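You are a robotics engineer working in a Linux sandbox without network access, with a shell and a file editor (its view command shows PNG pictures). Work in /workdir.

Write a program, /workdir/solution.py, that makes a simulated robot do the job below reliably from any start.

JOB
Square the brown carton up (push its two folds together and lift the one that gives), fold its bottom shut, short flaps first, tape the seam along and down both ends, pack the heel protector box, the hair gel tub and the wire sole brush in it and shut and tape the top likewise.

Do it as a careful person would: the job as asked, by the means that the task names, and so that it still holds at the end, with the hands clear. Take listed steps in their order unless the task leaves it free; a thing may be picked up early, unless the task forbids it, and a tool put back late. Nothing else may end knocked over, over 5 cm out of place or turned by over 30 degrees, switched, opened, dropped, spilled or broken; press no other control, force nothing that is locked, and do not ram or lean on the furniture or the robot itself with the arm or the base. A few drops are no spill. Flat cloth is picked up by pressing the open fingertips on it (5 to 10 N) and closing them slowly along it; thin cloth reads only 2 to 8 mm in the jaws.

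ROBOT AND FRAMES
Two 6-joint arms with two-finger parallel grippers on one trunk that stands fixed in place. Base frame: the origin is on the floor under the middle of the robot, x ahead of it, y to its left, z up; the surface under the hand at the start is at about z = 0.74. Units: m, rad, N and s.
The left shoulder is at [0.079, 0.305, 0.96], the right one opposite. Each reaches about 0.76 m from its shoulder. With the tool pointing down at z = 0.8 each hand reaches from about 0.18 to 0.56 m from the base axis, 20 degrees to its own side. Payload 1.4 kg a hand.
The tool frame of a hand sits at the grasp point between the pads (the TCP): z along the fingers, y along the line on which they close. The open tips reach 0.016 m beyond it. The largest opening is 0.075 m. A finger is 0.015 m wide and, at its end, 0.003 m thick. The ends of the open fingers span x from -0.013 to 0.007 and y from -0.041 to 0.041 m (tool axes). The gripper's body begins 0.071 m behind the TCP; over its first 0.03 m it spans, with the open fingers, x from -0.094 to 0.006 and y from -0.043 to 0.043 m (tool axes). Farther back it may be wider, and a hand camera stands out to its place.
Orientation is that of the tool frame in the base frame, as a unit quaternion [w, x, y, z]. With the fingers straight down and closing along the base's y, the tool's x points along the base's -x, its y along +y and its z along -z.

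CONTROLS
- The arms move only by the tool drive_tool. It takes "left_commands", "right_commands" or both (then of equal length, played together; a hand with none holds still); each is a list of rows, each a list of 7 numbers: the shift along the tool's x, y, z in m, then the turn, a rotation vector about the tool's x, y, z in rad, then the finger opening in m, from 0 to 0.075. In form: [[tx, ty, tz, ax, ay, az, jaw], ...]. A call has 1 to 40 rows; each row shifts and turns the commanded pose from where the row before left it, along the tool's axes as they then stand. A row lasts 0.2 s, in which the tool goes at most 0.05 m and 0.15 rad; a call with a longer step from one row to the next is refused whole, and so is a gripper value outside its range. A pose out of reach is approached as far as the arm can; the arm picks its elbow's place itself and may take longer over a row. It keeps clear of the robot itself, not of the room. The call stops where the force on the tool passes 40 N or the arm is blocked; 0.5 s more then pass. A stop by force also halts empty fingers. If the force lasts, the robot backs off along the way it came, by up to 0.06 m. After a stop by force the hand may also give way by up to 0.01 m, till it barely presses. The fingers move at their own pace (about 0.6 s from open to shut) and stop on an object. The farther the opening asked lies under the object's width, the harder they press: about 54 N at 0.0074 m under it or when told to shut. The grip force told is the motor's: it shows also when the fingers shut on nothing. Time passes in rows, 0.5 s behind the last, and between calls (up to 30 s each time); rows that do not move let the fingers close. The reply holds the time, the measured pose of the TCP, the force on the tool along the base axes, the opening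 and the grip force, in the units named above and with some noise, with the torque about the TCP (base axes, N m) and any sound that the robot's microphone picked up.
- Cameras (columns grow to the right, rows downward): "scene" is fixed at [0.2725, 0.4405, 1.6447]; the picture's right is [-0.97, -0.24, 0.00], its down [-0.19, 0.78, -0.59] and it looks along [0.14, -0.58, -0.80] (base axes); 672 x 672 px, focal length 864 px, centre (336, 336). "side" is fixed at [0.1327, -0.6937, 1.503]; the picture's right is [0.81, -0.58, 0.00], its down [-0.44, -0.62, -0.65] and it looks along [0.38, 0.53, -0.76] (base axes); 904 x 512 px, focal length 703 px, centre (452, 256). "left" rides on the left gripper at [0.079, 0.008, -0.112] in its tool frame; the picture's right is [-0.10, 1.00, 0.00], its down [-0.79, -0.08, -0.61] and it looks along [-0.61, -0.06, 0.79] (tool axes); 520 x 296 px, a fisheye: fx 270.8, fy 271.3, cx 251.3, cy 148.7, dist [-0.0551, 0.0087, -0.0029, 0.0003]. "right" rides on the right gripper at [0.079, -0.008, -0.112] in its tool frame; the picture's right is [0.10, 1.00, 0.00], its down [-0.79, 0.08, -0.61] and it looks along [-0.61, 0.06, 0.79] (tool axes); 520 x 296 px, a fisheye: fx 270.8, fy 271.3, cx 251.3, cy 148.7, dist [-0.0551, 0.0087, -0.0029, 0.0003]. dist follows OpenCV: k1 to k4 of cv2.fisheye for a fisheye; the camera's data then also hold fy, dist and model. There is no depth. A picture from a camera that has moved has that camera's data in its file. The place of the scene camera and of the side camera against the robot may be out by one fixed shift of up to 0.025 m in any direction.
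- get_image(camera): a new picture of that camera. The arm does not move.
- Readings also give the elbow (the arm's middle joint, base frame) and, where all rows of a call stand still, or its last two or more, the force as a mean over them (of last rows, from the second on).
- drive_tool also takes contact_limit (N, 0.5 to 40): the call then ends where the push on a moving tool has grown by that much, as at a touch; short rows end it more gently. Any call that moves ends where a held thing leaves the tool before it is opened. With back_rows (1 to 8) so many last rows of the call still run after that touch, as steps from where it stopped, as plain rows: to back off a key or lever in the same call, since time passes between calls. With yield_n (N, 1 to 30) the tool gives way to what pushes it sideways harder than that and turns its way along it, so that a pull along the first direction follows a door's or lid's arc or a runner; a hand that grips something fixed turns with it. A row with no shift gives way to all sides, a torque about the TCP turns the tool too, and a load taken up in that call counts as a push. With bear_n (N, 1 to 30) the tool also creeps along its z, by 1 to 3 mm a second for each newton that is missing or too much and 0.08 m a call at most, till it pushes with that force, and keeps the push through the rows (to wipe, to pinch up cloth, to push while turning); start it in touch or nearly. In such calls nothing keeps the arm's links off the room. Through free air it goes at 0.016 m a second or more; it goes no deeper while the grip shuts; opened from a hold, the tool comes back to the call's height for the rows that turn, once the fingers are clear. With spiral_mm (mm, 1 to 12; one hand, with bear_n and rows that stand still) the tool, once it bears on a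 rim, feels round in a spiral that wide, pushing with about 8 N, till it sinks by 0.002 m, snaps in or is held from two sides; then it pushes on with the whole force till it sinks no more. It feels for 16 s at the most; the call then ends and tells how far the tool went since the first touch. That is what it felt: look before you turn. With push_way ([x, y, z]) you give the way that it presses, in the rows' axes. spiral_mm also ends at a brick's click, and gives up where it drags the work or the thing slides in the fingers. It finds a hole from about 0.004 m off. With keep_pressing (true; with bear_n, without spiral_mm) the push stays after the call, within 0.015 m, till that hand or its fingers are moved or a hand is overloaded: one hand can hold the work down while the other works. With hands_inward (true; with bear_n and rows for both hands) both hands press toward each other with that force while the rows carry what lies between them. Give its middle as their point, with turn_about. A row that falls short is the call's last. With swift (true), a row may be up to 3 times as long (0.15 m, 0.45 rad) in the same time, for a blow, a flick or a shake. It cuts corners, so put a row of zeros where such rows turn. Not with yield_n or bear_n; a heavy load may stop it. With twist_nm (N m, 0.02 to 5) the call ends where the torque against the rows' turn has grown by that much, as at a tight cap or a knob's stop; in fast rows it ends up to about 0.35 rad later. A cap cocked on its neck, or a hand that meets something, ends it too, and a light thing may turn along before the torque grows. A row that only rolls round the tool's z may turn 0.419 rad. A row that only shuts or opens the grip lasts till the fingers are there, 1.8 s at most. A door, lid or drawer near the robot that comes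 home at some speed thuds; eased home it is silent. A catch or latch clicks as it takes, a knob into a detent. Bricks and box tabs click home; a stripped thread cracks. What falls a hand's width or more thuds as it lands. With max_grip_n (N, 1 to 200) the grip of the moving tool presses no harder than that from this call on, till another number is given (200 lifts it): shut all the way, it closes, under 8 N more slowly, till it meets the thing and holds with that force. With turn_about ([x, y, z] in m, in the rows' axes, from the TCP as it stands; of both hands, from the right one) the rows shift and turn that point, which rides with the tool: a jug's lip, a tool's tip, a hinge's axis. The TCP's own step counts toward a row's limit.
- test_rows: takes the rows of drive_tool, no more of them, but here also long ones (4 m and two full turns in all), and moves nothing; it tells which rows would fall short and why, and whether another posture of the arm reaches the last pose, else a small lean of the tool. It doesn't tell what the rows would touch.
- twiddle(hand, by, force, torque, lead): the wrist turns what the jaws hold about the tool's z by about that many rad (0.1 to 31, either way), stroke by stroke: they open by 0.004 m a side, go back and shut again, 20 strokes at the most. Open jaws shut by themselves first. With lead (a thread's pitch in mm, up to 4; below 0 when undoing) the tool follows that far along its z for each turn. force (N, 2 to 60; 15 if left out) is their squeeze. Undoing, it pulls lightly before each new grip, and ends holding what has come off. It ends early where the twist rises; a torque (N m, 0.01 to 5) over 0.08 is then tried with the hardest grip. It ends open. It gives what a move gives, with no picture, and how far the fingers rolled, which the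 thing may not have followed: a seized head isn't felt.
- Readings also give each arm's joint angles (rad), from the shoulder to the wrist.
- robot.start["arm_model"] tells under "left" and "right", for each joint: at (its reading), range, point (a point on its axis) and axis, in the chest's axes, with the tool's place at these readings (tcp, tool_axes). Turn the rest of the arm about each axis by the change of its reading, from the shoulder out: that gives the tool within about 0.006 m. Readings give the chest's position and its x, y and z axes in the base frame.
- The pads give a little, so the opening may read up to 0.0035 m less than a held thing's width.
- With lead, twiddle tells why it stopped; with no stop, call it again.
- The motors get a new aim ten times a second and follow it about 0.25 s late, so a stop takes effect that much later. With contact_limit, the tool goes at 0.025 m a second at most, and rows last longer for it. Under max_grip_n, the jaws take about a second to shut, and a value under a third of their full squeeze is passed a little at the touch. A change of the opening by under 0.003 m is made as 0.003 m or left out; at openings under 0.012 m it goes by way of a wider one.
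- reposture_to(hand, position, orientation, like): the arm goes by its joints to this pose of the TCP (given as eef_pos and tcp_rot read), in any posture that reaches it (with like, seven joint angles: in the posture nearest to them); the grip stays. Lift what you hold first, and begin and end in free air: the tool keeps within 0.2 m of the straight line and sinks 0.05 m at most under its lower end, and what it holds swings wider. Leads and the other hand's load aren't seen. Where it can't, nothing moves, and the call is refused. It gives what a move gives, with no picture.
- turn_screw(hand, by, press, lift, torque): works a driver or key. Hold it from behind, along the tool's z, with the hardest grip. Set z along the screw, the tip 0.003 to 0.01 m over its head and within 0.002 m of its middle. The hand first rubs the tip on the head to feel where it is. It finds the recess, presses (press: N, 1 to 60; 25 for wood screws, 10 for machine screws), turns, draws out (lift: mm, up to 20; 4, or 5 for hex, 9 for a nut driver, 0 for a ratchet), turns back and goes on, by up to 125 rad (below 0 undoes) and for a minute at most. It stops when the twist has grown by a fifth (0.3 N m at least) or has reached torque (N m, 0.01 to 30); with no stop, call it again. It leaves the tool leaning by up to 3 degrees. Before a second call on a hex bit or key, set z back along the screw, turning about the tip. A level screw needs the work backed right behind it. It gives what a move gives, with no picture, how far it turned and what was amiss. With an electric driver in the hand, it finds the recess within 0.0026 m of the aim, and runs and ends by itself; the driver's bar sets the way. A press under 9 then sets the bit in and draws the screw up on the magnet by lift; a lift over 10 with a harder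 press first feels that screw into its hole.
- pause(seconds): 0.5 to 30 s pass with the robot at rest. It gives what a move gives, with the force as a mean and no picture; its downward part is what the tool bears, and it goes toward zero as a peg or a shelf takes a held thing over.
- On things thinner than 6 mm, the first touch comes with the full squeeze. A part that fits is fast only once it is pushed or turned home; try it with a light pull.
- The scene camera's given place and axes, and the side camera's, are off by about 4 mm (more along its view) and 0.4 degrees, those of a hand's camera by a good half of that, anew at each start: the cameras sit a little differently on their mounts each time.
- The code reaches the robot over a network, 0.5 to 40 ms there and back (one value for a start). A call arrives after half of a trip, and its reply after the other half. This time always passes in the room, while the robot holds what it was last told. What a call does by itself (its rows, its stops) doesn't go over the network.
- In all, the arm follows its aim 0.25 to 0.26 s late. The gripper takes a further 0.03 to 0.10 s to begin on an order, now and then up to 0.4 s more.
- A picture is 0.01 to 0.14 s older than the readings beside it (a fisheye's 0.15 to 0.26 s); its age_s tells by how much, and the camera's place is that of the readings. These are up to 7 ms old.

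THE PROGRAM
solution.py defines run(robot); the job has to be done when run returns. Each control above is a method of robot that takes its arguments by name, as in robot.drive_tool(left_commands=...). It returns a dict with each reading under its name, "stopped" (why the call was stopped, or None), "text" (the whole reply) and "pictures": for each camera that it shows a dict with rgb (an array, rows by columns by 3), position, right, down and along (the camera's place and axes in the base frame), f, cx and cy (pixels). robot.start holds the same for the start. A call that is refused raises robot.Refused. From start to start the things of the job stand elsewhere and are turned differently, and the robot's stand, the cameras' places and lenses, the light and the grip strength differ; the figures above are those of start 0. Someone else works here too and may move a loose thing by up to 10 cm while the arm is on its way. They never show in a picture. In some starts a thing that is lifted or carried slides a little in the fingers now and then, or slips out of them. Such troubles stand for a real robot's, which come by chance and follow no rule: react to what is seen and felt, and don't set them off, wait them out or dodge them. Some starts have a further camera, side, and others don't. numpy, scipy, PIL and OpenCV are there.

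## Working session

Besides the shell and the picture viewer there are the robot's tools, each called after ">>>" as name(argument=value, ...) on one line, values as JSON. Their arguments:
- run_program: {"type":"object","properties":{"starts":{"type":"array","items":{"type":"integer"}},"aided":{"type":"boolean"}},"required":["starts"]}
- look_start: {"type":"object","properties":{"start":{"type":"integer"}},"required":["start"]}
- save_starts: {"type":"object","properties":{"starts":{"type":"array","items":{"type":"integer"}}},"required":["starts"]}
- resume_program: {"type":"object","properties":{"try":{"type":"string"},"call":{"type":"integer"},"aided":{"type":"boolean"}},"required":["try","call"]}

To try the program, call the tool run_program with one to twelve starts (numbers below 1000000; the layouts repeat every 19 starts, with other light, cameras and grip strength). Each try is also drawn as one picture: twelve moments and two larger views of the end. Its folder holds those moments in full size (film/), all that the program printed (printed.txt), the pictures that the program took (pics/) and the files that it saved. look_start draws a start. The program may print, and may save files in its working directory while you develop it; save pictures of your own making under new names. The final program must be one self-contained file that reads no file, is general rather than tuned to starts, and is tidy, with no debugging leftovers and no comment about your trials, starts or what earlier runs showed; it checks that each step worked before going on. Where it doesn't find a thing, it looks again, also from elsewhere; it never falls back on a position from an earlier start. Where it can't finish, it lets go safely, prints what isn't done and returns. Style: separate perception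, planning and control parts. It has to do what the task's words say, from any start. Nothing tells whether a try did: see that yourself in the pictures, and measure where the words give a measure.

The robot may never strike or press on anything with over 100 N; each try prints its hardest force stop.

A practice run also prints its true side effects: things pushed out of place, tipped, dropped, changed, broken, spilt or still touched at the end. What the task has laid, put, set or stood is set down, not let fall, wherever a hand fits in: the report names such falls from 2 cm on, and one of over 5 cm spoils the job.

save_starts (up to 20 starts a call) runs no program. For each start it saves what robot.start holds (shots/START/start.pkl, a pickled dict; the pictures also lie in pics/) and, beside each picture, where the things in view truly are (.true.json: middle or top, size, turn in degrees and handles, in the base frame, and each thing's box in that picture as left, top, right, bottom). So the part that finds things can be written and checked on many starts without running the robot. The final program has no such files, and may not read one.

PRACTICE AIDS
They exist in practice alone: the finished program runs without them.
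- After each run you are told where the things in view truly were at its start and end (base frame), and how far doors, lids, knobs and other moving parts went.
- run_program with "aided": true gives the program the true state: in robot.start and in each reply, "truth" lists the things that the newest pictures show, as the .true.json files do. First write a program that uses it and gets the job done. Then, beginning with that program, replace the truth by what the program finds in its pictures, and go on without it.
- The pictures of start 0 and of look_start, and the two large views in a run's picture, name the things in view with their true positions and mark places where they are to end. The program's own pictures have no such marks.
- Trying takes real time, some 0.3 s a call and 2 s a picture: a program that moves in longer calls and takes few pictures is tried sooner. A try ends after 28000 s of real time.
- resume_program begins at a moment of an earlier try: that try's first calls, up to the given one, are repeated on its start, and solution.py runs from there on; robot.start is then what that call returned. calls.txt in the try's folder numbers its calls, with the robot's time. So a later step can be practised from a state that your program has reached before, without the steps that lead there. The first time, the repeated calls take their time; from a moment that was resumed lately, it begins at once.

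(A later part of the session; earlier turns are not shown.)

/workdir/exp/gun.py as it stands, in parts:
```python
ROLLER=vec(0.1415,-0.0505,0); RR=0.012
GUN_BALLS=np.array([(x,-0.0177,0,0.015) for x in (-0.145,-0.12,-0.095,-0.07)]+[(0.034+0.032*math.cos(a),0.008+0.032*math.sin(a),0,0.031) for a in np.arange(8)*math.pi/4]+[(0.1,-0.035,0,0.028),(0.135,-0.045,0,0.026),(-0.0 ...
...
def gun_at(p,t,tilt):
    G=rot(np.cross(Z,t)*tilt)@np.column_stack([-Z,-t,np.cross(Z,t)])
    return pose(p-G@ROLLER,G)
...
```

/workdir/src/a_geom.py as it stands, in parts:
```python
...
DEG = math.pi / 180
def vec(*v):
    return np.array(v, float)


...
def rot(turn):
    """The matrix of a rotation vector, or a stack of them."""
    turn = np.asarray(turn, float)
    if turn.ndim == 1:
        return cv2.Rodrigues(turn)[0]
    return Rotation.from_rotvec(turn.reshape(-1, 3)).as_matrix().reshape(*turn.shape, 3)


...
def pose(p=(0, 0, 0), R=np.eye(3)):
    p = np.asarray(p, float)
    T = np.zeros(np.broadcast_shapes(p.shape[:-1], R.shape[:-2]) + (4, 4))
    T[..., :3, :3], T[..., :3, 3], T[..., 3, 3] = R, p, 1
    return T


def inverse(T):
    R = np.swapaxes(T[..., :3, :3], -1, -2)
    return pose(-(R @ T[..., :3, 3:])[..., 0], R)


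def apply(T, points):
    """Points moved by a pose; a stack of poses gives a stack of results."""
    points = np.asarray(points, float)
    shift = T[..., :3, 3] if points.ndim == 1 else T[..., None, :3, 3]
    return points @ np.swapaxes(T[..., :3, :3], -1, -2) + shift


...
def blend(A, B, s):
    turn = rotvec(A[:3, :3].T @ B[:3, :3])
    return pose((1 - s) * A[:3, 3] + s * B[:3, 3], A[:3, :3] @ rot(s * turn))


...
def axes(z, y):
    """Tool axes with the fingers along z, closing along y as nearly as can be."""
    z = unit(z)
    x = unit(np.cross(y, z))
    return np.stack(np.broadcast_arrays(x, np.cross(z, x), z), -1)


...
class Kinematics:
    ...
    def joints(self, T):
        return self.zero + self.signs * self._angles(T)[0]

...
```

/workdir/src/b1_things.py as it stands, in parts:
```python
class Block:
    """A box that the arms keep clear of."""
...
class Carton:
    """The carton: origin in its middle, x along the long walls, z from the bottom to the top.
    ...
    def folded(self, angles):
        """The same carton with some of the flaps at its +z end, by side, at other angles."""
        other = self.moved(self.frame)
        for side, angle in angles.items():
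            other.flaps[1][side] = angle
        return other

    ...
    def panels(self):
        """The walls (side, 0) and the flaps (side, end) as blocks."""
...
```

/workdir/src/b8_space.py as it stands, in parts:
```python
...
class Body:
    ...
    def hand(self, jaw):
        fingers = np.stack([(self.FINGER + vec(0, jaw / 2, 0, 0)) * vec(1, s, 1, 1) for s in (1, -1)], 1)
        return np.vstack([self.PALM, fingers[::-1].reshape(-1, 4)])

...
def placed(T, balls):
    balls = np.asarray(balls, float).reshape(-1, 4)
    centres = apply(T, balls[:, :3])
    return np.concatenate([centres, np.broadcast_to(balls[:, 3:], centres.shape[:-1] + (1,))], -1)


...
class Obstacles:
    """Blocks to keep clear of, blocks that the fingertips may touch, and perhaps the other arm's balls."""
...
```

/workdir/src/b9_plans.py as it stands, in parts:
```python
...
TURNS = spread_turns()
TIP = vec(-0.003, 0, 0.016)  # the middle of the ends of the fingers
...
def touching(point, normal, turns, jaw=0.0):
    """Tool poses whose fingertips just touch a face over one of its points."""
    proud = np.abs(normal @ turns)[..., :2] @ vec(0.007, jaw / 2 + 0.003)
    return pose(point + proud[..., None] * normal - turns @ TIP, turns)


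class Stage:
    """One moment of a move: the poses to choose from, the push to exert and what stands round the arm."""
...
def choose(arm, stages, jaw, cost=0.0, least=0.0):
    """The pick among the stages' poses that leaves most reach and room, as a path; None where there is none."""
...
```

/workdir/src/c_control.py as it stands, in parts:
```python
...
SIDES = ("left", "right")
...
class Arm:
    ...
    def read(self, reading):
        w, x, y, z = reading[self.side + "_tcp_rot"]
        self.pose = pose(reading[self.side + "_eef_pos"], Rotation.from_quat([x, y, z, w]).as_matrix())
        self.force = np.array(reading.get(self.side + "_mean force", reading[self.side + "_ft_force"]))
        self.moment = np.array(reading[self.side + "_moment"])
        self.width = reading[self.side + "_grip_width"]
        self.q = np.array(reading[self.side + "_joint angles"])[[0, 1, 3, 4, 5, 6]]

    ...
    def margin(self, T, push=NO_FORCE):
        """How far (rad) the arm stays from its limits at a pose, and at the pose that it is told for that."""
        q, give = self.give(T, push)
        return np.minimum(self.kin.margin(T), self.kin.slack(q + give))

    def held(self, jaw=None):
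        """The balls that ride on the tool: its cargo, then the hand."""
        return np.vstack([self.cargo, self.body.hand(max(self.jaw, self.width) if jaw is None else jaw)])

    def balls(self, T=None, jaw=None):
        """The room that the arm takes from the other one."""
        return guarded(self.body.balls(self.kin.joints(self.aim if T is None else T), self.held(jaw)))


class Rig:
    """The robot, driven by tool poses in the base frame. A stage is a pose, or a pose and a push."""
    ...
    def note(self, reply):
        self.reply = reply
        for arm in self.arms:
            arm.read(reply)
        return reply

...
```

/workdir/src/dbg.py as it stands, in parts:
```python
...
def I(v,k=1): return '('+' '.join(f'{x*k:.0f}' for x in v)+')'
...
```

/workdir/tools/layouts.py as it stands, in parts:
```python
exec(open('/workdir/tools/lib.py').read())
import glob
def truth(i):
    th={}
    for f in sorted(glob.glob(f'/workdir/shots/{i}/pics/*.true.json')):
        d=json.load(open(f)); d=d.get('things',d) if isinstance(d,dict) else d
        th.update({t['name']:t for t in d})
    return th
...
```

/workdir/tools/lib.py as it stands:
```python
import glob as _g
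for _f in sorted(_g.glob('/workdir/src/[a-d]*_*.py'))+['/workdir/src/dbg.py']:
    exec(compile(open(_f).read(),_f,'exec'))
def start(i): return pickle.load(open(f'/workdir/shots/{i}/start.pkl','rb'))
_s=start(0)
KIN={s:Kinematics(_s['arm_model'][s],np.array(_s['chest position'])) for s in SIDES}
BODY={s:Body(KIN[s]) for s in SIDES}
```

View /workdir/tmp/a.png

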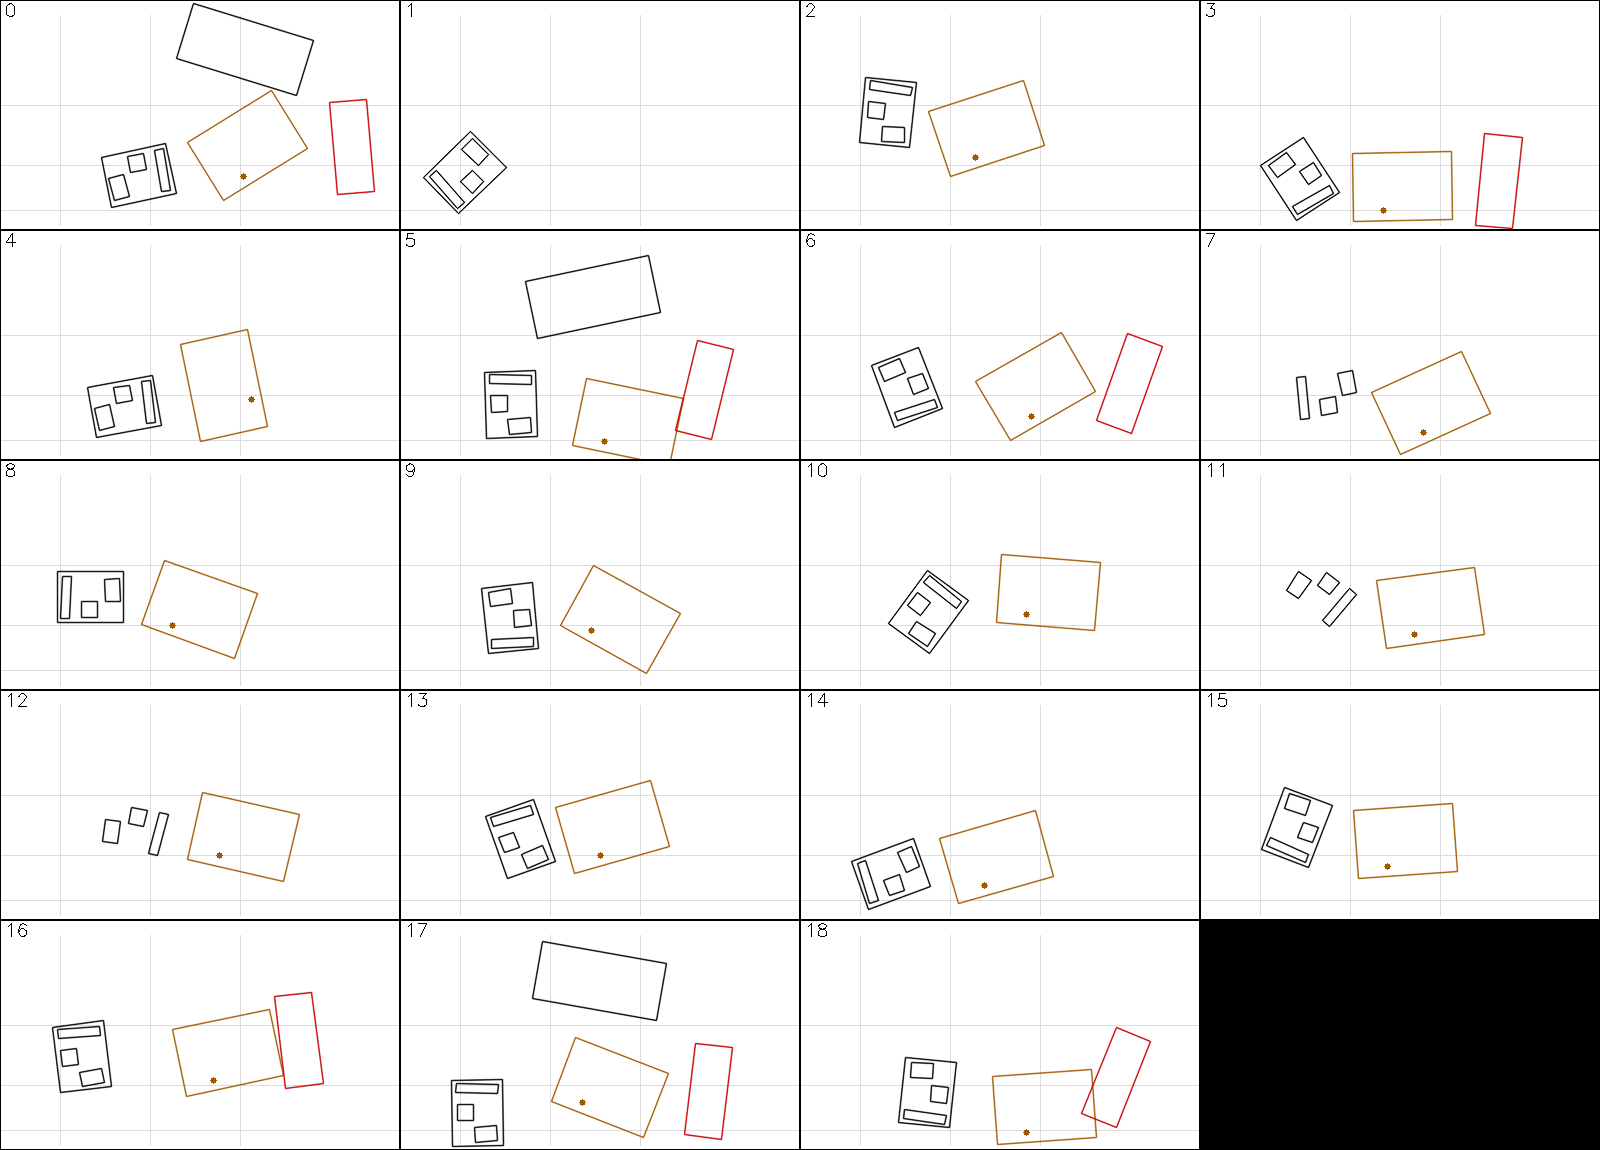

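```bash
cd /workdir; cat > tmp/t.py <<'E'
exec(open('/workdir/tools/lib.py').read())
exec(open('exp/close.py').read()); exec(open('exp/gun.py').read())
class Rb: start=start(15)
rig=Rig(Rb); L,R=rig.arms
B=[Block(pose([0.75,0,0.69]),(1.0,2.4,0.1))]
E=0.1036+RR; H=0.0518+RR
def plan_steady(L,c,blocks,balls,push=13):
    spots=np.array([(x,y,0.0518) for x in (0.0,0.03,0.06) for y in (-0.03,0,0.03)]); T=np.tile(TURNS[::3],(len(spots),1,1)); P=np.repeat(apply(c.frame,spots),len(TURNS[::3]),0)
    sp=Obstacles(blocks,balls,list(c.panels().values()))
    return choose(L,[Stage(touching(P+Z*h,Z,T),sp,-Z*f) for h,f in ((0.03,0),(0,push))],0.0,1.0*(1+T[:,2,2]),-0.05)
for gp in (0,15,30):
  rev=pose([-0.048,-0.0177,-0.002],rot(-Y*gp*DEG)@hand(math.pi)); hold=inverse(rev)
  R.weight=3.6; R.weight_at=apply(hold,[0.015,0,0]); R.point=apply(hold,ROLLER); R.cargo=placed(hold,GUN_BALLS); R.jaw=R.width=0.02
  print('grip',gp,I(rev[:3,2],100))
  for yaw in (-50,-60,-70):
    for x in (0.37,0.42):
        s=''
        for y in (-0.24,-0.20,-0.16):
          s+=' |'
          for zc in (0.74+0.066+0.0482,0.74+0.0518):
            c=Carton(pose([x,y,zc],rot(Z*yaw*DEG))).folded(dict.fromkeys(range(4),90*DEG)); u=c.frame[:3,0]
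            at=lambda x,z,tilt: gun_at(apply(c.frame,[x,0,z]),-u,tilt*DEG)@inverse(hold)
            path=[(at(E,0.005,0),-u*5),(at(E,0.05,0),-u*5),(at(0.07,H,0),-Z*8),(at(0,H,25),-Z*8),(at(-0.08,H,55),-Z*8),(at(-E,0.04,60),u*5),(at(-E,0.005,60),u*5),(at(-E,0.005,34),u*0),(at(-E-0.03,0.02,34),u*0)]
            ms=[R.margin(*p) for p in path]; m=min(ms); k=int(np.argmin(ms)); q=R.kin.joints(path[k][0]); j=int(np.minimum(q-R.kin.limits[:,0],R.kin.limits[:,1]-q).argmin())+1
            p=plan_steady(L,c,B,np.vstack([R.balls(at(-E,z,a)) for z,a in ((0.04,60),(0,60),(0,48))])) if m>0 else None
            s+=f' {m:5.2f}@{k}j{j} '+(f'{L.note[1]*1000:3.0f}' if p else ' --')
        print(yaw,x,s)
E
time python3 tmp/t.py
```

```text
grip 0 (0 0 -100)
-50 0.37  |  0.06@6j3  22 -0.41@6j4  -- |  0.19@7j3  20 -0.24@6j4  -- |  0.27@6j4  26 -0.10@6j4  --
-50 0.42  |  0.08@6j3  22 -0.40@6j4  -- |  0.22@6j3  18 -0.23@6j4  -- |  0.27@6j4  18 -0.10@6j4  --
-60 0.37  |  0.22@7j3  16 -0.19@6j4  -- |  0.28@6j4  16 -0.06@6j4  -- |  0.33@6j4  19  0.05@6j4  23
-60 0.42  |  0.25@6j4   6 -0.16@6j4  -- |  0.29@6j4  10 -0.04@6j4  -- |  0.34@6j4  10  0.07@6j4  22
-70 0.37  |  0.30@6j4  -0 -0.03@6j4  -- |  0.35@6j4   4  0.08@6j4  17 |  0.37@5j5  10  0.19@6j4  21
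-70 0.42  |  0.31@6j4 -16  0.01@6j4  -0 |  0.37@6j4  -7  0.11@6j4  10 |  0.44@6j4  -2  0.22@6j4   9
grip 15 (26 0 -97)
-50 0.37  |  0.26@6j3  22  0.15@7j3  20 |  0.27@6j5  20  0.26@7j3  29 |  0.28@6j5  26  0.28@6j5  22
-50 0.42  |  0.28@6j3  22  0.19@7j3  18 |  0.43@6j3  18  0.29@7j3  20 |  0.45@6j5  18  0.41@7j3  21
-60 0.37  |  0.22@6j5  16  0.22@6j5  17 |  0.22@6j5  16  0.22@6j5  20 |  0.21@6j5  16  0.21@6j5  21
-60 0.42  |  0.40@6j5   6  0.34@7j3  16 |  0.37@6j5  12  0.37@6j5  16 |  0.35@6j5   3  0.35@6j5  17
-70 0.37  |  0.17@6j5  -1  0.17@6j5  11 |  0.15@6j5  -5  0.15@6j5   6 |  0.14@6j5 -11  0.14@6j5  -7
-70 0.42  |  0.31@6j5 -20  0.31@6j5  -6 |  0.28@6j5 -22  0.28@6j5  -9 |  0.25@6j5 -30  0.25@6j5 -16
grip 30 (50 0 -87)
-50 0.37  |  0.13@6j5  22  0.13@6j5  20 |  0.13@6j5  20  0.13@6j5  29 |  0.14@6j5  26  0.14@6j5  22
-50 0.42  |  0.26@6j5  22  0.26@6j5  18 |  0.25@6j5  18  0.25@6j5  20 |  0.24@6j5  18  0.24@6j5  21
-60 0.37  |  0.11@6j5  16  0.11@6j5  17 |  0.11@6j5  12  0.11@6j5  16 |  0.11@6j5  -1  0.11@6j5  -0
-60 0.42  |  0.21@6j5   3  0.21@6j5  14 |  0.19@6j5  -8  0.19@6j5   1 |  0.17@6j5 -18  0.17@6j5 -13
-70 0.37  |  0.10@6j5 -28  0.10@6j5 -31 |  0.10@6j5  --  0.10@6j5 -36 |  0.10@6j5  --  0.10@6j5  --
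-70 0.42  |  0.15@6j5  --  0.15@6j5 -47 |  0.13@6j5  --  0.13@6j5 -36 |  0.12@6j5 -43  0.12@6j5 -35
real	0m21.152s
user	0m16.746s
sys	0m4.551s
```

```bash
cd /workdir
cat > tmp/t2.py <<'E'
import sys; sys.path.insert(0,'tools')
from layouts import *
for i in range(19):
    th=truth(i); s=f'{i:2d}'
    for n in ('heel protector box','hair gel tub','wire sole brush'):
        t=th[n]; p=vec(*t['centre'][:2],0.775); s+=f" | {I(p[:2],100)}"
        for side in SIDES:
            best=None
            yaws=np.arange(0,360,15) if 'tub' in n else t['yaw']+np.array([0,180])
            for lean in (0,5,10,15,20,25,30,35):
                for pitch in range(0,50,5):
                    Rs=np.array([rot(Z*y*DEG)@rot(X*l*DEG)@rot(Y*q*DEG)@hand() for y in yaws for l in (lean,-lean) for q in (pitch,-pitch)])
                    if np.minimum(KIN[side].margin(pose(p,Rs)),KIN[side].margin(pose(p+Z*0.05,Rs))).max()>0.06: best=(lean,pitch); break
                if best: break
            s+=f" {side[0]}{best[0]:2d},{best[1]:2d}" if best else f' {side[0]} -   '
    print(s)
E
python3 tmp/t2.py
```

```text
 0 | (33 10) l 0, 0 r 0, 0 | (41 4) l 0, 0 r 0, 0 | (38 -4) l 0, 0 r 0, 0
 1 | (44 25) l 0, 0 r10,45 | (34 26) l 0, 0 r 0,35 | (32 34) l 0, 0 r25,45
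 2 | (50 19) l 0, 0 r10,45 | (58 25) l 0, 0 r -    | (66 20) l20, 0 r -   
 3 | (40 23) l 0, 0 r20,10 | (37 13) l 0, 0 r 0, 0 | (28 12) l 0, 0 r 0, 0
 4 | (32 15) l 0, 0 r 0,15 | (40 9) l 0, 0 r 0, 0 | (38 0) l 0, 0 r 0, 0
 5 | (30 10) l 0, 0 r 0, 0 | (37 17) l 0, 0 r 0,15 | (45 13) l 0, 0 r 0,30
 6 | (48 19) l 0, 0 r20,45 | (44 11) l 0, 0 r 0,10 | (35 11) l 0, 0 r 0, 5
 7 | (44 1) l 0, 0 r 0, 5 | (36 7) l 0, 0 r 0, 0 | (39 16) l 0, 0 r 0,30
 8 | (52 12) l 0, 5 r 0,45 | (45 20) l 0, 0 r 0,40 | (49 28) l 0, 0 r -   
 9 | (49 16) l 0, 0 r10,45 | (42 9) l 0, 0 r 0, 0 | (34 12) l 0, 0 r 0,10
10 | (37 9) l 0, 0 r 0,10 | (47 10) l 0, 0 r 0,20 | (51 2) l 0,10 r 0,20
11 | (53 17) l 0, 5 r35, 0 | (54 7) l 0, 0 r 0,35 | (46 3) l 0, 5 r 0, 0
12 | (48 13) l 0, 0 r 0,45 | (53 4) l 0, 5 r 0,25 | (47 -3) l 0,15 r 0, 0
13 | (39 5) l 0, 0 r 0, 0 | (44 14) l 0, 0 r 0,25 | (53 13) l 0, 5 r20,15
14 | (38 14) l 0, 0 r 0,20 | (30 19) l 0, 0 r 0, 5 | (31 27) l 0, 0 r 5,45
15 | (57 18) l 0, 0 r30,45 | (48 14) l 0, 0 r 0,30 | (42 21) l 0, 0 r 0,35
16 | (42 19) l 0, 0 r 0,45 | (49 27) l 0, 0 r35,45 | (57 24) l 0, 0 r -   
17 | (24 21) l 0, 0 r 0,20 | (31 28) l 0, 0 r 0,40 | (39 24) l 0, 0 r 0,45
18 | (45 9) l 0, 0 r 0,25 | (37 4) l 0, 0 r 0, 0 | (29 8) l 0, 0 r 0, 0
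```

```bash
cd /workdir; cat > tmp/t.py <<'E'
exec(open('/workdir/tools/lib.py').read())
class Rb: start=start(15)
rig=Rig(Rb); L,R=rig.arms
B=[Block(pose([0.75,0,0.69]),(1.0,2.4,0.1))]
for spread in (0,-50):
  c=Carton(pose([0.40,-0.2,0.74+0.0518],rot(Z*-60*DEG))).folded({0:spread*DEG,2:spread*DEG})
  sp=Obstacles([b for k,b in c.panels().items() if k[1]>=0])
  G=np.array([(y,p,l) for y in (-30,-20,-10,0,10,20,30,150,160,170,180,190,200,210) for p in range(-40,41,5) for l in (-12,-6,0,6,12)])
  Rs=np.array([c.frame[:3,:3]@rot(Z*y*DEG)@rot(X*l*DEG)@rot(Y*p*DEG)@hand() for y,p,l in G])
  for tipz in (0.775,0.785):
    print('spread',spread,'tip',tipz)
    for y in (-0.035,-0.02,0,0.02,0.035):
        s=''
        for x in (-0.065,-0.05,-0.03,0,0.03,0.05,0.065):
            p=apply(c.frame,[x,y,0]); p[2]=tipz
            T=pose(p-Rs@TIP,Rs); ok=R.kin.margin(T)>0.06
            room=sp.room(R.body.balls(R.kin.joints(T),R.held(0.045))); room[~ok]=-1
            k=room.argmax(); s+=f' | {room[k]*1000:3.0f} {G[k][0]:3d},{G[k][1]:3d},{G[k][2]:3d}'
        print(f'{y:6.3f}',s)
E
time python3 tmp/t.py
```

```text
spread 0 tip 0.775
-0.035  |   3  30,  5, -6 |   4  30, -5,-12 |   0   0, -5,-12 |   0   0,-20,-12 |   0 180, -5, 12 |   4 150, -5, 12 |   3 150,  5,  6
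-0.020  |   6  20,  0, -6 |   4 -10,-10,-12 |   4   0,-30, -6 |   0 170,  0,  0 |   5 170, 15,  0 |   4 -20,-30, -6 |   7 180, 10,  6
 0.000  |   8   0, 10,  0 |   6   0, 20,  6 |  10   0, 15,  6 |   2  10,  0,  6 |  10 180, 15, -6 |  10 180, 20, -6 |   8 180, 10,  0
 0.020  |   9 -10, 10,  6 |   8 -10, 20,  6 |  11   0, 15, 12 |   1  10,-35, 12 |  11 180, 15,-12 |   9 190, 20, -6 |   9 190, 10, -6
 0.035  |   4 -30, 10,  6 |   4 -30, 20,  0 |   4 -30, 20,  0 |   1 -20,  5, 12 |   3 190, 20,-12 |   3 190, 25,-12 |   3  20,-40, 12
spread 0 tip 0.785
-0.035  |   4  30, 10, -6 |   4  30, 10, -6 |   4  30, 10, -6 |   1  20,  5,-12 |   4 150, 10,  6 |   4 150, 10,  6 |   4 150, 10,  6
-0.020  |  11   0, -5,-12 |  10  10,  0, -6 |  10  20, 10,  0 |   3  20,  0, -6 |  10 160, 10,  0 |  10 170,  0,  6 |  12 170, 10,  6
 0.000  |  15   0, 10,  0 |  12  10, 15,  6 |  10  10, 10,  6 |   4  10,  0,  0 |  14 180, 15,  0 |  12 180, 15,  0 |  15 180, 10,  0
 0.020  |  14 -10, 20,  6 |  14 -10, 20,  6 |  13   0, 15, 12 |   3 -20,  0,  6 |  13 180, 15,-12 |  14 190, 20, -6 |  14 190, 25, -6
 0.035  |   4 -30, 10,  6 |   4 -30, 10,  6 |   4 -30, 10,  6 |   1 -20,  5, 12 |   3 190, 20,-12 |   3 190, 25,-12 |   3  20,-40, 12
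spread -50 tip 0.775
-0.035  |   4  30,  0,-12 |   4  30,  0,-12 |   4  30, -5,-12 |   3  20,  0,-12 |   4 150, -5, 12 |   4 150,  0, 12 |   4 150,  0, 12
-0.020  |   8 180,-20,  6 |  10  10,  0, -6 |  10  10,  0, -6 |  10  10,  0, -6 |  12   0,-15,-12 |  12   0,-20,-12 |  12  10,-25,-12
 0.000  |  17 180,-25,  0 |  20 180,-20,  0 |  20   0,  0,  0 |  20   0,  0,  0 |  20   0,-15,  0 |  20   0,-20,  0 |  19   0,-25,  0
 0.020  |  15   0,  5, 12 |  15   0,  5, 12 |  15   0,  0, 12 |  15 180, -5,-12 |  15 180,  0,-12 |  15 180,  5,-12 |  15 180,  5,-12
 0.035  |   4 160,-40,-12 |   4 -30, 20,  0 |   4 -30, 20,  0 |   4 -20, 10, 12 |   4 160,-40,-12 |   3 190, 30,-12 |   4  20,-40, 12
spread -50 tip 0.785
-0.035  |   4  30, 10, -6 |   4  30, 10, -6 |   4  30, 10, -6 |   4  30, 10, -6 |   4 150, 10,  6 |   4 150, 10,  6 |   4 150, 10,  6
-0.020  |  13   0,  0,-12 |  15 180,-15, 12 |  15   0, -5,-12 |  15   0, -5,-12 |  15 180, -5, 12 |  16 -10,-25,-12 |  15   0,-25,-12
 0.000  |  20   0,  5,  0 |  20   0,  0,  0 |  20   0,  5,  0 |  20   0,  5,  0 |  20   0,-10,  0 |  20   0,-15,  0 |  20   0,-25,  0
 0.020  |  15   0,  0, 12 |  16 170,-25,-12 |  15   0, -5, 12 |  15 180, -5,-12 |  15 180, -5,-12 |  16  10,-25, 12 |  15 180,  0,-12
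 0.035  |   4 160,-40,-12 |   4 -30, 10,  6 |   4 -30, 10,  6 |   4 -30, 10,  6 |   3 -20,  5, 12 |   3  20,-35, 12 |   4  20,-40, 12
real	0m2.960s
user	0m2.508s
sys	0m0.475s
```

```bash
cd /workdir
cat > tmp/t.py <<'E'
exec(open('/workdir/tools/lib.py').read())
class Rb: start=start(15)
rig=Rig(Rb); L,R=rig.arms
B=[Block(pose([0.75,0,0.69]),(1.0,2.4,0.1))]
G=np.array([(p,b) for p in range(0,360,10) for b in range(-60,61,6)])
def grips(side):
    n=X*(1 if side==0 else -1)
    Rs=np.array([rot(X*p*DEG)@axes(-n,Y)@rot(Y*b*DEG) for p,b in G])
    return touching(n*0.1036,n,Rs,0.05)
GR={L:grips(2),R:grips(0)}
def path(A,Bq):
    up=lambda T: pose([*T[:2,3],0.895],T[:3,:3])
    return [A]+[blend(up(A),up(Bq),s) for s in (0,.25,.5,.75,1)]+[Bq]
def test(A,Bq):
    s=''
    for arm in (L,R):
        P=path(A,Bq); sg=1 if arm is L else -1
        m=np.min([arm.margin(T@GR[arm],T[:3,0]*12*sg) for T in P],0); ok=np.flatnonzero(m>0.03)
        if not len(ok): s+=f' {m.max():5.2f}   -'; continue
        room=np.min([Obstacles(B,None,list(Carton(T).panels().values())).room(arm.body.balls(arm.kin.joints(T@GR[arm][ok]),arm.held(0.05))) for T in P],0)
        sc=np.minimum(m[ok],0.3)*3+75*np.minimum(room,0.012); k=sc.argmax(); s+=f' {m[ok[k]]:5.2f} {room[k]*1000:3.0f}'
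    return s
st_=lambda x,y,yaw: pose([x,y,0.854],rot(Z*yaw*DEG))
ly=lambda x,y,yaw,d: pose([x,y,0.809],rot(Z*yaw*DEG)@rot(X*d*90*DEG))
if __name__=='__main__':
 for d in (1,-1):
  print('lying with the top toward the robot' if d==1 else 'lying with the top away')
  for ya,yb in ((-90,-52),(-110,-52),(-70,-52),(-90,-90),(-110,-110),(-110,-80),(-80,-110),(-130,-100)):
    print(ya,yb,' |'.join(test(ly(xa,y,ya,d),st_(xb,y,yb)) for xa,xb,y in ((0.4,0.4,-0.22),(0.48,0.4,-0.22),(0.38,0.48,-0.22),(0.42,0.4,-0.15))))
E
time python3 tmp/t.py
```

```text
lying with the top toward the robot
-90 -52   0.34  17 -0.67   - |  0.34  17 -0.59   - |  0.33  17 -1.27   - |  0.36  19 -0.65   -
-110 -52   0.34  17 -1.14   - |  0.42  19 -0.71   - |  0.35  26 -1.34   - |  0.36  19 -1.06   -
-70 -52   0.34  17 -0.60   - |  0.34  17 -0.54   - |  0.33  17 -1.23   - |  0.36  19 -0.50   -
-90 -90   0.31  21 -0.02   - |  0.33  21  0.02   - |  0.25  21 -0.22   - |  0.32  14  0.10  21
-110 -110   0.20  23  0.17  21 |  0.28  29  0.17  21 |  0.07  13  0.13  21 |  0.30  19  0.26  12
-110 -80   0.32  30 -0.39   - |  0.34  30 -0.30   - |  0.33  18 -0.74   - |  0.32  30 -0.30   -
-80 -110   0.03   -  0.18  19 |  0.10  24  0.21  23 | -0.17   -  0.12  25 | -0.06   -  0.36  15
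-130 -100   0.32  14 -0.22   - |  0.25  14 -0.20   - |  0.17  22 -0.32   - |  0.19  14 -0.07   -
lying with the top away
-90 -52   0.33  26  0.02   - |  0.32  21 -0.22   - |  0.31  27  0.05  37 |  0.31  14  0.11  42
-110 -52   0.22  17  0.18  37 | -0.12   -  0.10  37 |  0.33  26  0.19  37 |  0.05  12  0.24  42
-70 -52   0.38  24 -0.38   - |  0.35  22 -0.85   - |  0.31  24 -0.29   - |  0.38  30 -0.12   -
-90 -90   0.30  27  0.02   - |  0.32  22 -0.22   - |  0.31  27  0.05  37 |  0.31  14  0.10  48
-110 -110   0.22  28  0.18  47 |  0.04   4  0.13  37 |  0.37  26  0.19  46 |  0.31  19  0.23  14
-110 -80   0.06  17  0.18  42 | -0.09   -  0.13  37 |  0.24  30  0.21  37 | -0.06   -  0.34  37
-80 -110   0.32  30 -0.33   - |  0.32  32 -0.74   - |  0.35  30 -0.21   - |  0.33  30 -0.35   -
-130 -100  -0.37   -  0.30  36 | -0.45   -  0.26  18 | -0.14   -  0.31  28 | -0.62   -  0.24  14
real	0m4.905s
user	0m4.458s
sys	0m0.374s
```

```bash
cd /workdir
ls runs/011_start15 | head -20; ls runs/011_start15/*.py 2>/dev/null; for f in e1 e2 e3 f1; do echo "## $f"; head -c 1800 exp/$f.py; done
```

```text
calls.txt
film
film.png
log.pkl
pics
printed.txt
s001_d_scene.pkl
s001_d_scene.png
s002_d_side.pkl
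s002_d_side.png
s003_e_scene.pkl
s003_e_scene.png
s004_e_side.pkl
s004_e_side.png
solution.py
runs/011_start15/solution.py
## e1
def run(robot):
    rig=get_rig(robot); L,R=rig.arms
    C=flat_frame(things(robot.start)); yaw=yaw_of(C)+90*DEG
    RL=hand(yaw,10*DEG,-40*DEG); RR=hand(yaw,10*DEG,30*DEG)
    l=lambda u,z: tip_pose(apply(C,[u,0,z]),RL)
    r=lambda u,z: tip_pose(apply(C,[u,0,z]),RR)
    rig.follow({L:[l(-.115,.12),l(-.115,.02)],R:[r(.245,.12),r(.245,.02)]},{L:SHUT,R:SHUT})
    rig.follow({L:[l(-.115,-.004)],R:[r(.245,-.002)]},speed=0.03)
    snap(rig,'b','side','scene'); MEM['C']=C; mark(rig)
    for d in (0.0,0.01,0.02,0.03):
        rig.follow({L:[l(-.1+d,-.004)],R:[r(.23-d,0)]},speed=0.03); st(rig,f'd{d}')
    snap(rig,'c','left','right')
    for z in (0.01,0.02,0.03,0.05):
        rig.follow({R:[r(.23-d,z)]},speed=0.03); st(rig,f'z{z}')
    snap(rig,'d','scene','left','right')
## e2
def W(rig): return things(rig.reply)['brown carton left wall']['now']
def run(robot):
    rig=get_rig(robot); L,R=rig.arms
    b=R.pose.copy(); U=vec(0.07,-1,0)
    def at(th): return shifted(b,0.13*(U*(math.cos(th*DEG)-math.cos(106*DEG))+Z*(math.sin(th*DEG)-math.sin(106*DEG))))
    def rad(th): return U*math.cos(th*DEG)+Z*math.sin(th*DEG)
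    def tan(th): return -U*math.sin(th*DEG)+Z*math.cos(th*DEG)
    rig.move(R,R.loaded(b,-rad(106)*5+tan(106)*1.5))
    rig.move(L,shifted(L.pose,vec(0,0.07,0.03)),shifted(L.pose,vec(-0.05,0.2,0.12)),speed=0.1); st(rig,'left away')
    for th in (120,135,145):
        rig.move(R,R.loaded(at(th),-rad(th)*4+tan(th)*1.5),speed=0.05); st(rig,f'th{th}',[R])
    mark(rig)
    snap(rig,'d','scene','side')
    rig.move(R,*[shifted(at(th),Z*0.01) for th in (130,110,90,70)],shifted(at(70),Z*0.06),speed=0.08); st(rig,'free',[R])
    for k in range(2):
        rig.rest(4); print(W(rig))
    snap(rig,'e','scene','side')
## e3
def run(robot):
    rig=get_rig(robot); L,R=rig.arms
    C=MEM['C']; yaw=yaw_of(C)+90*DEG
    l0,r0=L.told.copy(),R.told.copy()
    rng=np.random.default_rng(0)
    for k in range(22):
        d=vec(rng.uniform(-.02,.02),rng.uniform(-.01,.03),rng.uniform(-.045,-.02)); w=rng.uniform(-.1,.1,3)
        m=vec(1,-1,1)
        rig.follow({L:[pose(l0[:3,3]+d,rot(w)@l0[:3,:3])],R:[pose(r0[:3,3]+d*m,rot(w)@r0[:3,:3])]},speed=0.1)
        rig.follow({L:[L.told]*4,R:[R.told]*4})
## f1
def run(robot):
    rig=get_rig(robot); L,R=rig.arms
    rig.move(L,shifted(L.aim,vec(0.03,0,0.0)),shifted(L.aim,vec(0.03,0.03,0.06)),speed=0.05); rig.rest(1)
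    th=see(rig); c=true_carton(th); st(rig,'stand',[L]); B=true_blocks(th)
    def at(side,a,arm,F=0,out=0.0,rho=0.052):
        Fl=c.flap(side,-1,a*DEG); n=c.wall(side)[:3,1]
        z=unit(-Z*math.cos(20*DEG)-n*math.sin(20*DEG)+X*0.3)
        Rm=axes(z,Y)
        off=-X*0.02
        return (tip_pose(apply(Fl,[0,0.0036+0.003+out,rho])+off,Rm),-Fl[:3,1]*F)
    sides={L:2,R:0}
    for a in (R,L): rig.travel(a,at(sides[a],0,a,out=0.03)[0],B,jaw=SHUT)
    mark(rig)
    now=0
    for goal in (90,125):
        rig.follow({a:[at(sides[a],now,a)] for a in (L,R)},speed=0.08)
        for g in np.arange(now+30,goal+29,30).clip(0,goal):
            rig.follow({a:[at(sides[a],x,a,3) for x in (g-20,g-10,g)] for a in (L,R)},speed=0.06); st(rig,f'f{g}')
        snap(rig,f'f{goal}','side')
        rig.follow({a:[at(sides[a],x,a) for x in np.arange(goal,-1,-15)] for a in (L,R)},speed=0.1); st(rig,'free',[])
        now=int(things(rig.reply).get('brown carton left bottom flap',{'now':30})['now'])-5
    mark(rig)
    snap(rig,'end','side')
```

```bash
cd /workdir; for r in 008 009 010; do echo "## $r"; sed -n '/^def run/,$p' runs/${r}_start15/solution.py | head -30; cut -c1-170 runs/${r}_start15/printed.txt | head -24; done
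```

```text
## 008
def run(robot):
    rig=get_rig(robot); L,R=rig.arms
    C=MEM['C']; yaw=yaw_of(C)+90*DEG; U=C[:3,0]
    RL=hand(yaw,10*DEG,-35*DEG); RR=hand(yaw,10*DEG,30*DEG)
    l=lambda u,z: tip_pose(apply(C,[u,0,z]),RL)
    r=lambda u,z: tip_pose(apply(C,[u,0,z]),RR)
    for h in (0.004,0.006,0.008,0.010,0.012):
        rig.follow({L:[l(-.108,-.002)],R:[r(.24,h)]},speed=0.05)
        for k in range(3):
            rig.move(R,shifted(R.told,r(.238,h)[:3,3]-R.pose[:3,3]))
        rig.move(R,shifted(R.told,-U*0.012),speed=0.02)
        rig.move(L,l(-.095,-.002))
        a,b=L.pose.copy(),R.pose.copy()
        for F in (10,20):
            rig.follow({L:[L.loaded(a,U*F-Z*2)],R:[R.loaded(b,-U*F+Z*0.5)]},speed=0.04,spin=0.2); st(rig,f'h{h} F{F}')
            if np.linalg.norm(L.pose[:3,3]-R.pose[:3,3])<0.325: break
        else: continue
        break
    snap(rig,'d','scene','left','right','side')
resume at [ 6.1     0.4312  0.005   0.7539  0.4571 -0.3729  0.7548] nearest 0.00043588989435408023
[h0.004 F10] L(434 -11 756) lag(1 38 -22) F(-0 8 2) R(455 -350 758) lag(16 -46 -13) F(-0 -8 1) C[0.442 -0.115 0.742] y-86 t0|W 2 2|b 0 -0 0 0|t 0 -0 0 0  
[h0.004 F20] L(434 -14 758) lag(5 77 -59) F(2 16 -0) R(453 -346 759) lag(31 -85 -31) F(3 -20 -1) C[0.442 -0.115 0.742] y-87 t0|W 2 2|b 0 -0 0 0|t 0 -0 0 0  
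[h0.006 F10] L(435 -15 756) lag(1 37 -23) F(-2 9 2) R(453 -353 756) lag(16 -46 -13) F(-5 -4 0) C[0.435 -0.118 0.742] y-91 t0|W 2 2|b 0 -0 0 ?|t 0 0 0 0  
[h0.006 F20] L(435 -17 758) lag(6 77 -60) F(-1 16 2) R(454 -350 758) lag(34 -85 -30) F(2 -16 0) C[0.435 -0.118 0.743] y-91 t0|W 2 2|b 0 -0 0 ?|t 0 0 0 0  
[h0.008 F10] L(433 -14 757) lag(1 37 -23) F(3 7 -1) R(455 -353 760) lag(17 -46 -12) F(0 -9 1) C[0.432 -0.118 0.742] y-92 t0|W 2 2|b 0 -0 0 ?|t 0 0 0 0  
[h0.008 F20] L(434 -17 758) lag(5 76 -59) F(-3 18 2) R(455 -350 760) lag(33 -85 -31) F(-4 -15 1) C[0.432 -0.118 0.742] y-92 t0|W 2 2|b 0 -0 0 ?|t 0 0 0 0  
[h0.01 F10] L(434 -12 756) lag(1 37 -23) F(2 9 3) R(452 -351 761) lag(16 -46 -12) F(5 -12 -0) C[0.433 -0.116 0.742] y-92 t0|W 2 2|b 0 0 0 ?|t 0 0 0 0  
[h0.01 F20] L(435 -15 758) lag(5 77 -60) F(-2 20 2) R(452 -348 761) lag(33 -85 -31) F(6 -22 -0) C[0.433 -0.116 0.742] y-92 t0|W 2 2|b 0 0 0 ?|t 0 0 0 0  
[h0.012 F10] L(436 -13 756) lag(2 37 -23) F(1 8 3) R(454 -352 763) lag(16 -45 -12) F(3 -10 -0) C[0.433 -0.117 0.742] y-93 t0|W 2 2|b 0 0 0 ?|t 0 0 0 0  
[h0.012 F20] L(436 -16 758) lag(6 76 -59) F(-0 17 1) R(454 -349 764) lag(33 -85 -30) F(2 -19 0) C[0.433 -0.117 0.742] y-93 t0|W 3 3|b 0 0 0 ?|t 0 0 0 0  
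## 009
def run(robot):
    rig=get_rig(robot); L,R=rig.arms
    log=load_log('/workdir/runs/008_start15')
    L.told=log[-1]['left']['told']; R.told=log[-1]['right']['told']; L.jaw=R.jaw=0
    a,b=log[-3]['left']['pose'],log[-3]['right']['pose']
    U=unit(b[:3,3]-a[:3,3]); U[2]=0
    snap(rig,'c','left','right')
    for F in (22,24,26,28,30,32):
        rig.follow({L:[L.loaded(a,U*F-Z*3)],R:[R.loaded(b,-U*F+Z*1.5)]},speed=0.04,spin=0.2); st(rig,f'F{F}')
        print(things(rig.reply)['brown carton left wall']['now'])
        if np.linalg.norm(L.pose[:3,3]-R.pose[:3,3])<0.32: break
    snap(rig,'d','scene','left','right','side')
resume at [59.7     0.4362 -0.0159  0.758   0.4544 -0.3489  0.7644] nearest 0.11248164294674932
[F22] L(436 -16 758) lag(11 81 -60) F(-0 20 2) R(455 -348 765) lag(33 -93 -37) F(-1 -19 0) C[0.433 -0.117 0.742] y-93 t0|W 3 3|b 0 0 0 ?|t 0 0 0 0  
3.4
[F24] L(436 -16 759) lag(14 88 -68) F(0 21 1) R(456 -347 767) lag(37 -100 -39) F(0 -23 -1) C[0.434 -0.116 0.742] y-92 t0|W 4 4|b 0 0 0 ?|t 0 0 0 0  
4.1
[F26] L(436 -17 759) lag(16 95 -75) F(0 22 3) R(455 -345 768) lag(39 -105 -42) F(-4 -20 2) C[0.435 -0.116 0.742] y-91 t0|W 5 5|b 0 0 0 ?|t 0 0 0 0  
4.8
[F28] L(436 -18 758) lag(19 102 -84) F(-5 27 4) R(455 -345 768) lag(42 -113 -47) F(0 -26 2) C[0.435 -0.116 0.742] y-91 t0|W 5 5|b 0 0 0 ?|t 0 0 0 0  
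4.8
[F30] L(436 -18 760) lag(22 108 -91) F(-5 28 0) R(455 -344 769) lag(45 -119 -51) F(3 -28 1) C[0.435 -0.116 0.742] y-91 t0|W 5 5|b 0 0 0 ?|t 0 0 0 0  
4.9
[F32] L(436 -18 759) lag(25 115 -99) F(-4 31 1) R(455 -344 771) lag(47 -125 -55) F(3 -31 1) C[0.435 -0.116 0.742] y-91 t0|W 6 6|b 0 0 0 ?|t 0 0 0 0  
5.7
## 010
def run(robot):
    rig=get_rig(robot); L,R=rig.arms
    log=load_log('/workdir/runs/008_start15')
    L.told=log[-1]['left']['told']; R.told=log[-1]['right']['told']; L.jaw=R.jaw=0
    a,b=log[-3]['left']['pose'],log[-3]['right']['pose']
    U=unit(b[:3,3]-a[:3,3]); U[2]=0
    def at(th): return shifted(b,0.13*(U*(math.cos(th*DEG)-1)+Z*(math.sin(th*DEG)-0.035)))
    a2=tip_pose(apply(a,FINGERTIP),hand(0,10*DEG,-55*DEG))
    for th,F in ((8,20),(14,14),(20,8),(30,5),(45,3),(60,2),(75,2),(90,1),(100,1),(110,1)):
        g=math.atan2(0.13*math.sin(th*DEG),0.2+0.13*math.cos(th*DEG))
        d=U*math.cos(g)+Z*math.sin(g)
        rig.follow({L:[L.loaded(a if th<40 else a2,U*F-Z*3)],R:[R.loaded(at(th),-d*F)]},speed=0.05,spin=0.2); st(rig,f'th{th}')
        if th in (20,60,110): snap(rig,f'th{th}','scene','right','left')
    mark(rig)
    rig.move(R,shifted(R.told,U*0.08+Z*0.03),speed=0.05); st(rig,'free')
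    for k in range(3):
        rig.rest(4); print(things(rig.reply)['brown carton left wall']['now'])
    snap(rig,'d','scene','side')
resume at [59.7     0.4362 -0.0159  0.758   0.4544 -0.3489  0.7644] nearest 0.11248164294674932
[th8] L(436 -15 758) lag(9 74 -53) F(-0 17 2) R(454 -349 770) lag(31 -84 -32) F(2 -19 -0) C[0.433 -0.117 0.742] y-93 t0|W 6 6|b 0 0 0 0|t 0 ? 0 0  
[th14] L(436 -14 757) lag(6 51 -31) F(3 11 3) R(452 -349 782) lag(19 -61 -22) F(-1 -13 -1) C[0.432 -0.117 0.742] y-93 t0|W 11 11|b 0 0 0 0|t 0 ? 0 0  
[th20] L(436 -12 756) lag(5 26 -10) F(3 5 1) R(453 -348 795) lag(11 -37 -12) F(2 -9 -1) C[0.434 -0.116 0.745] y-92 t2|W 12 12|b 0 0 0 0|t 0 ? 0 0  
[th30] L(436 -11 756) lag(6 14 -1) F(0 4 4) R(456 -346 814) lag(10 -30 -10) F(-4 -4 1) C[0.435 -0.115 0.753] y-92 t6|W 9 9|b 0 0 0 0|t 0 ? ? 0  
[th45] L(437 -2 750) lag(8 6 8) F(-1 4 5) R(459 -334 843) lag(11 -28 -5) F(-4 -5 0) C[0.436 -0.109 0.762] y-91 t12|W 9 9|b 0 0 0 0|t 0 ? ? 0  
[th60] L(439 2 750) lag(10 8 10) F(-1 7 4) R(462 -322 864) lag(14 -38 -5) F(-3 -7 0) C[0.439 -0.104 0.769] y-91 t15|W 9 9|b 0 0 0 0|t 0 ? ? 0  
[th75] L(439 2 751) lag(10 8 10) F(-0 6 4) R(456 -271 874) lag(10 -18 -7) F(8 -4 1) C[0.42 -0.109 0.742] y-87 t0|W 64 64|b 0 0 0 0|t 0 ? ? 0  
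[th90] L(439 2 750) lag(10 5 13) F(-0 4 5) R(452 -234 886) lag(6 -11 0) F(-4 -2 -0) C[0.415 -0.11 0.743] y-86 t0|W 82 82|b 0 0 0 0|t 0 ? ? 0  
[th100] L(439 2 750) lag(10 5 13) F(-1 4 6) R(450 -208 888) lag(5 -7 5) F(2 -1 4) C[0.415 -0.11 0.743] y-86 t1|W 94 94|b 0 0 0 0|t 0 ? ? 0  
[th110] L(439 2 750) lag(10 5 13) F(-2 5 5) R(449 -182 884) lag(5 -3 7) F(6 -2 4) C[0.415 -0.11 0.743] y-86 t1|W 106 106|b 0 0 0 0|t 0 ? ? 0  
MARK  t 73.8 call 20
[free] L(439 2 750) lag(9 5 13) F(-1 5 5) R(448 -259 909) lag(-0 1 2) F(-7 2 -1) C[0.414 -0.111 0.742] y-86 t0|W 52 52|b 0 0 0 0|t 0 0 ? 0  
52.2
52.2
52.2
```

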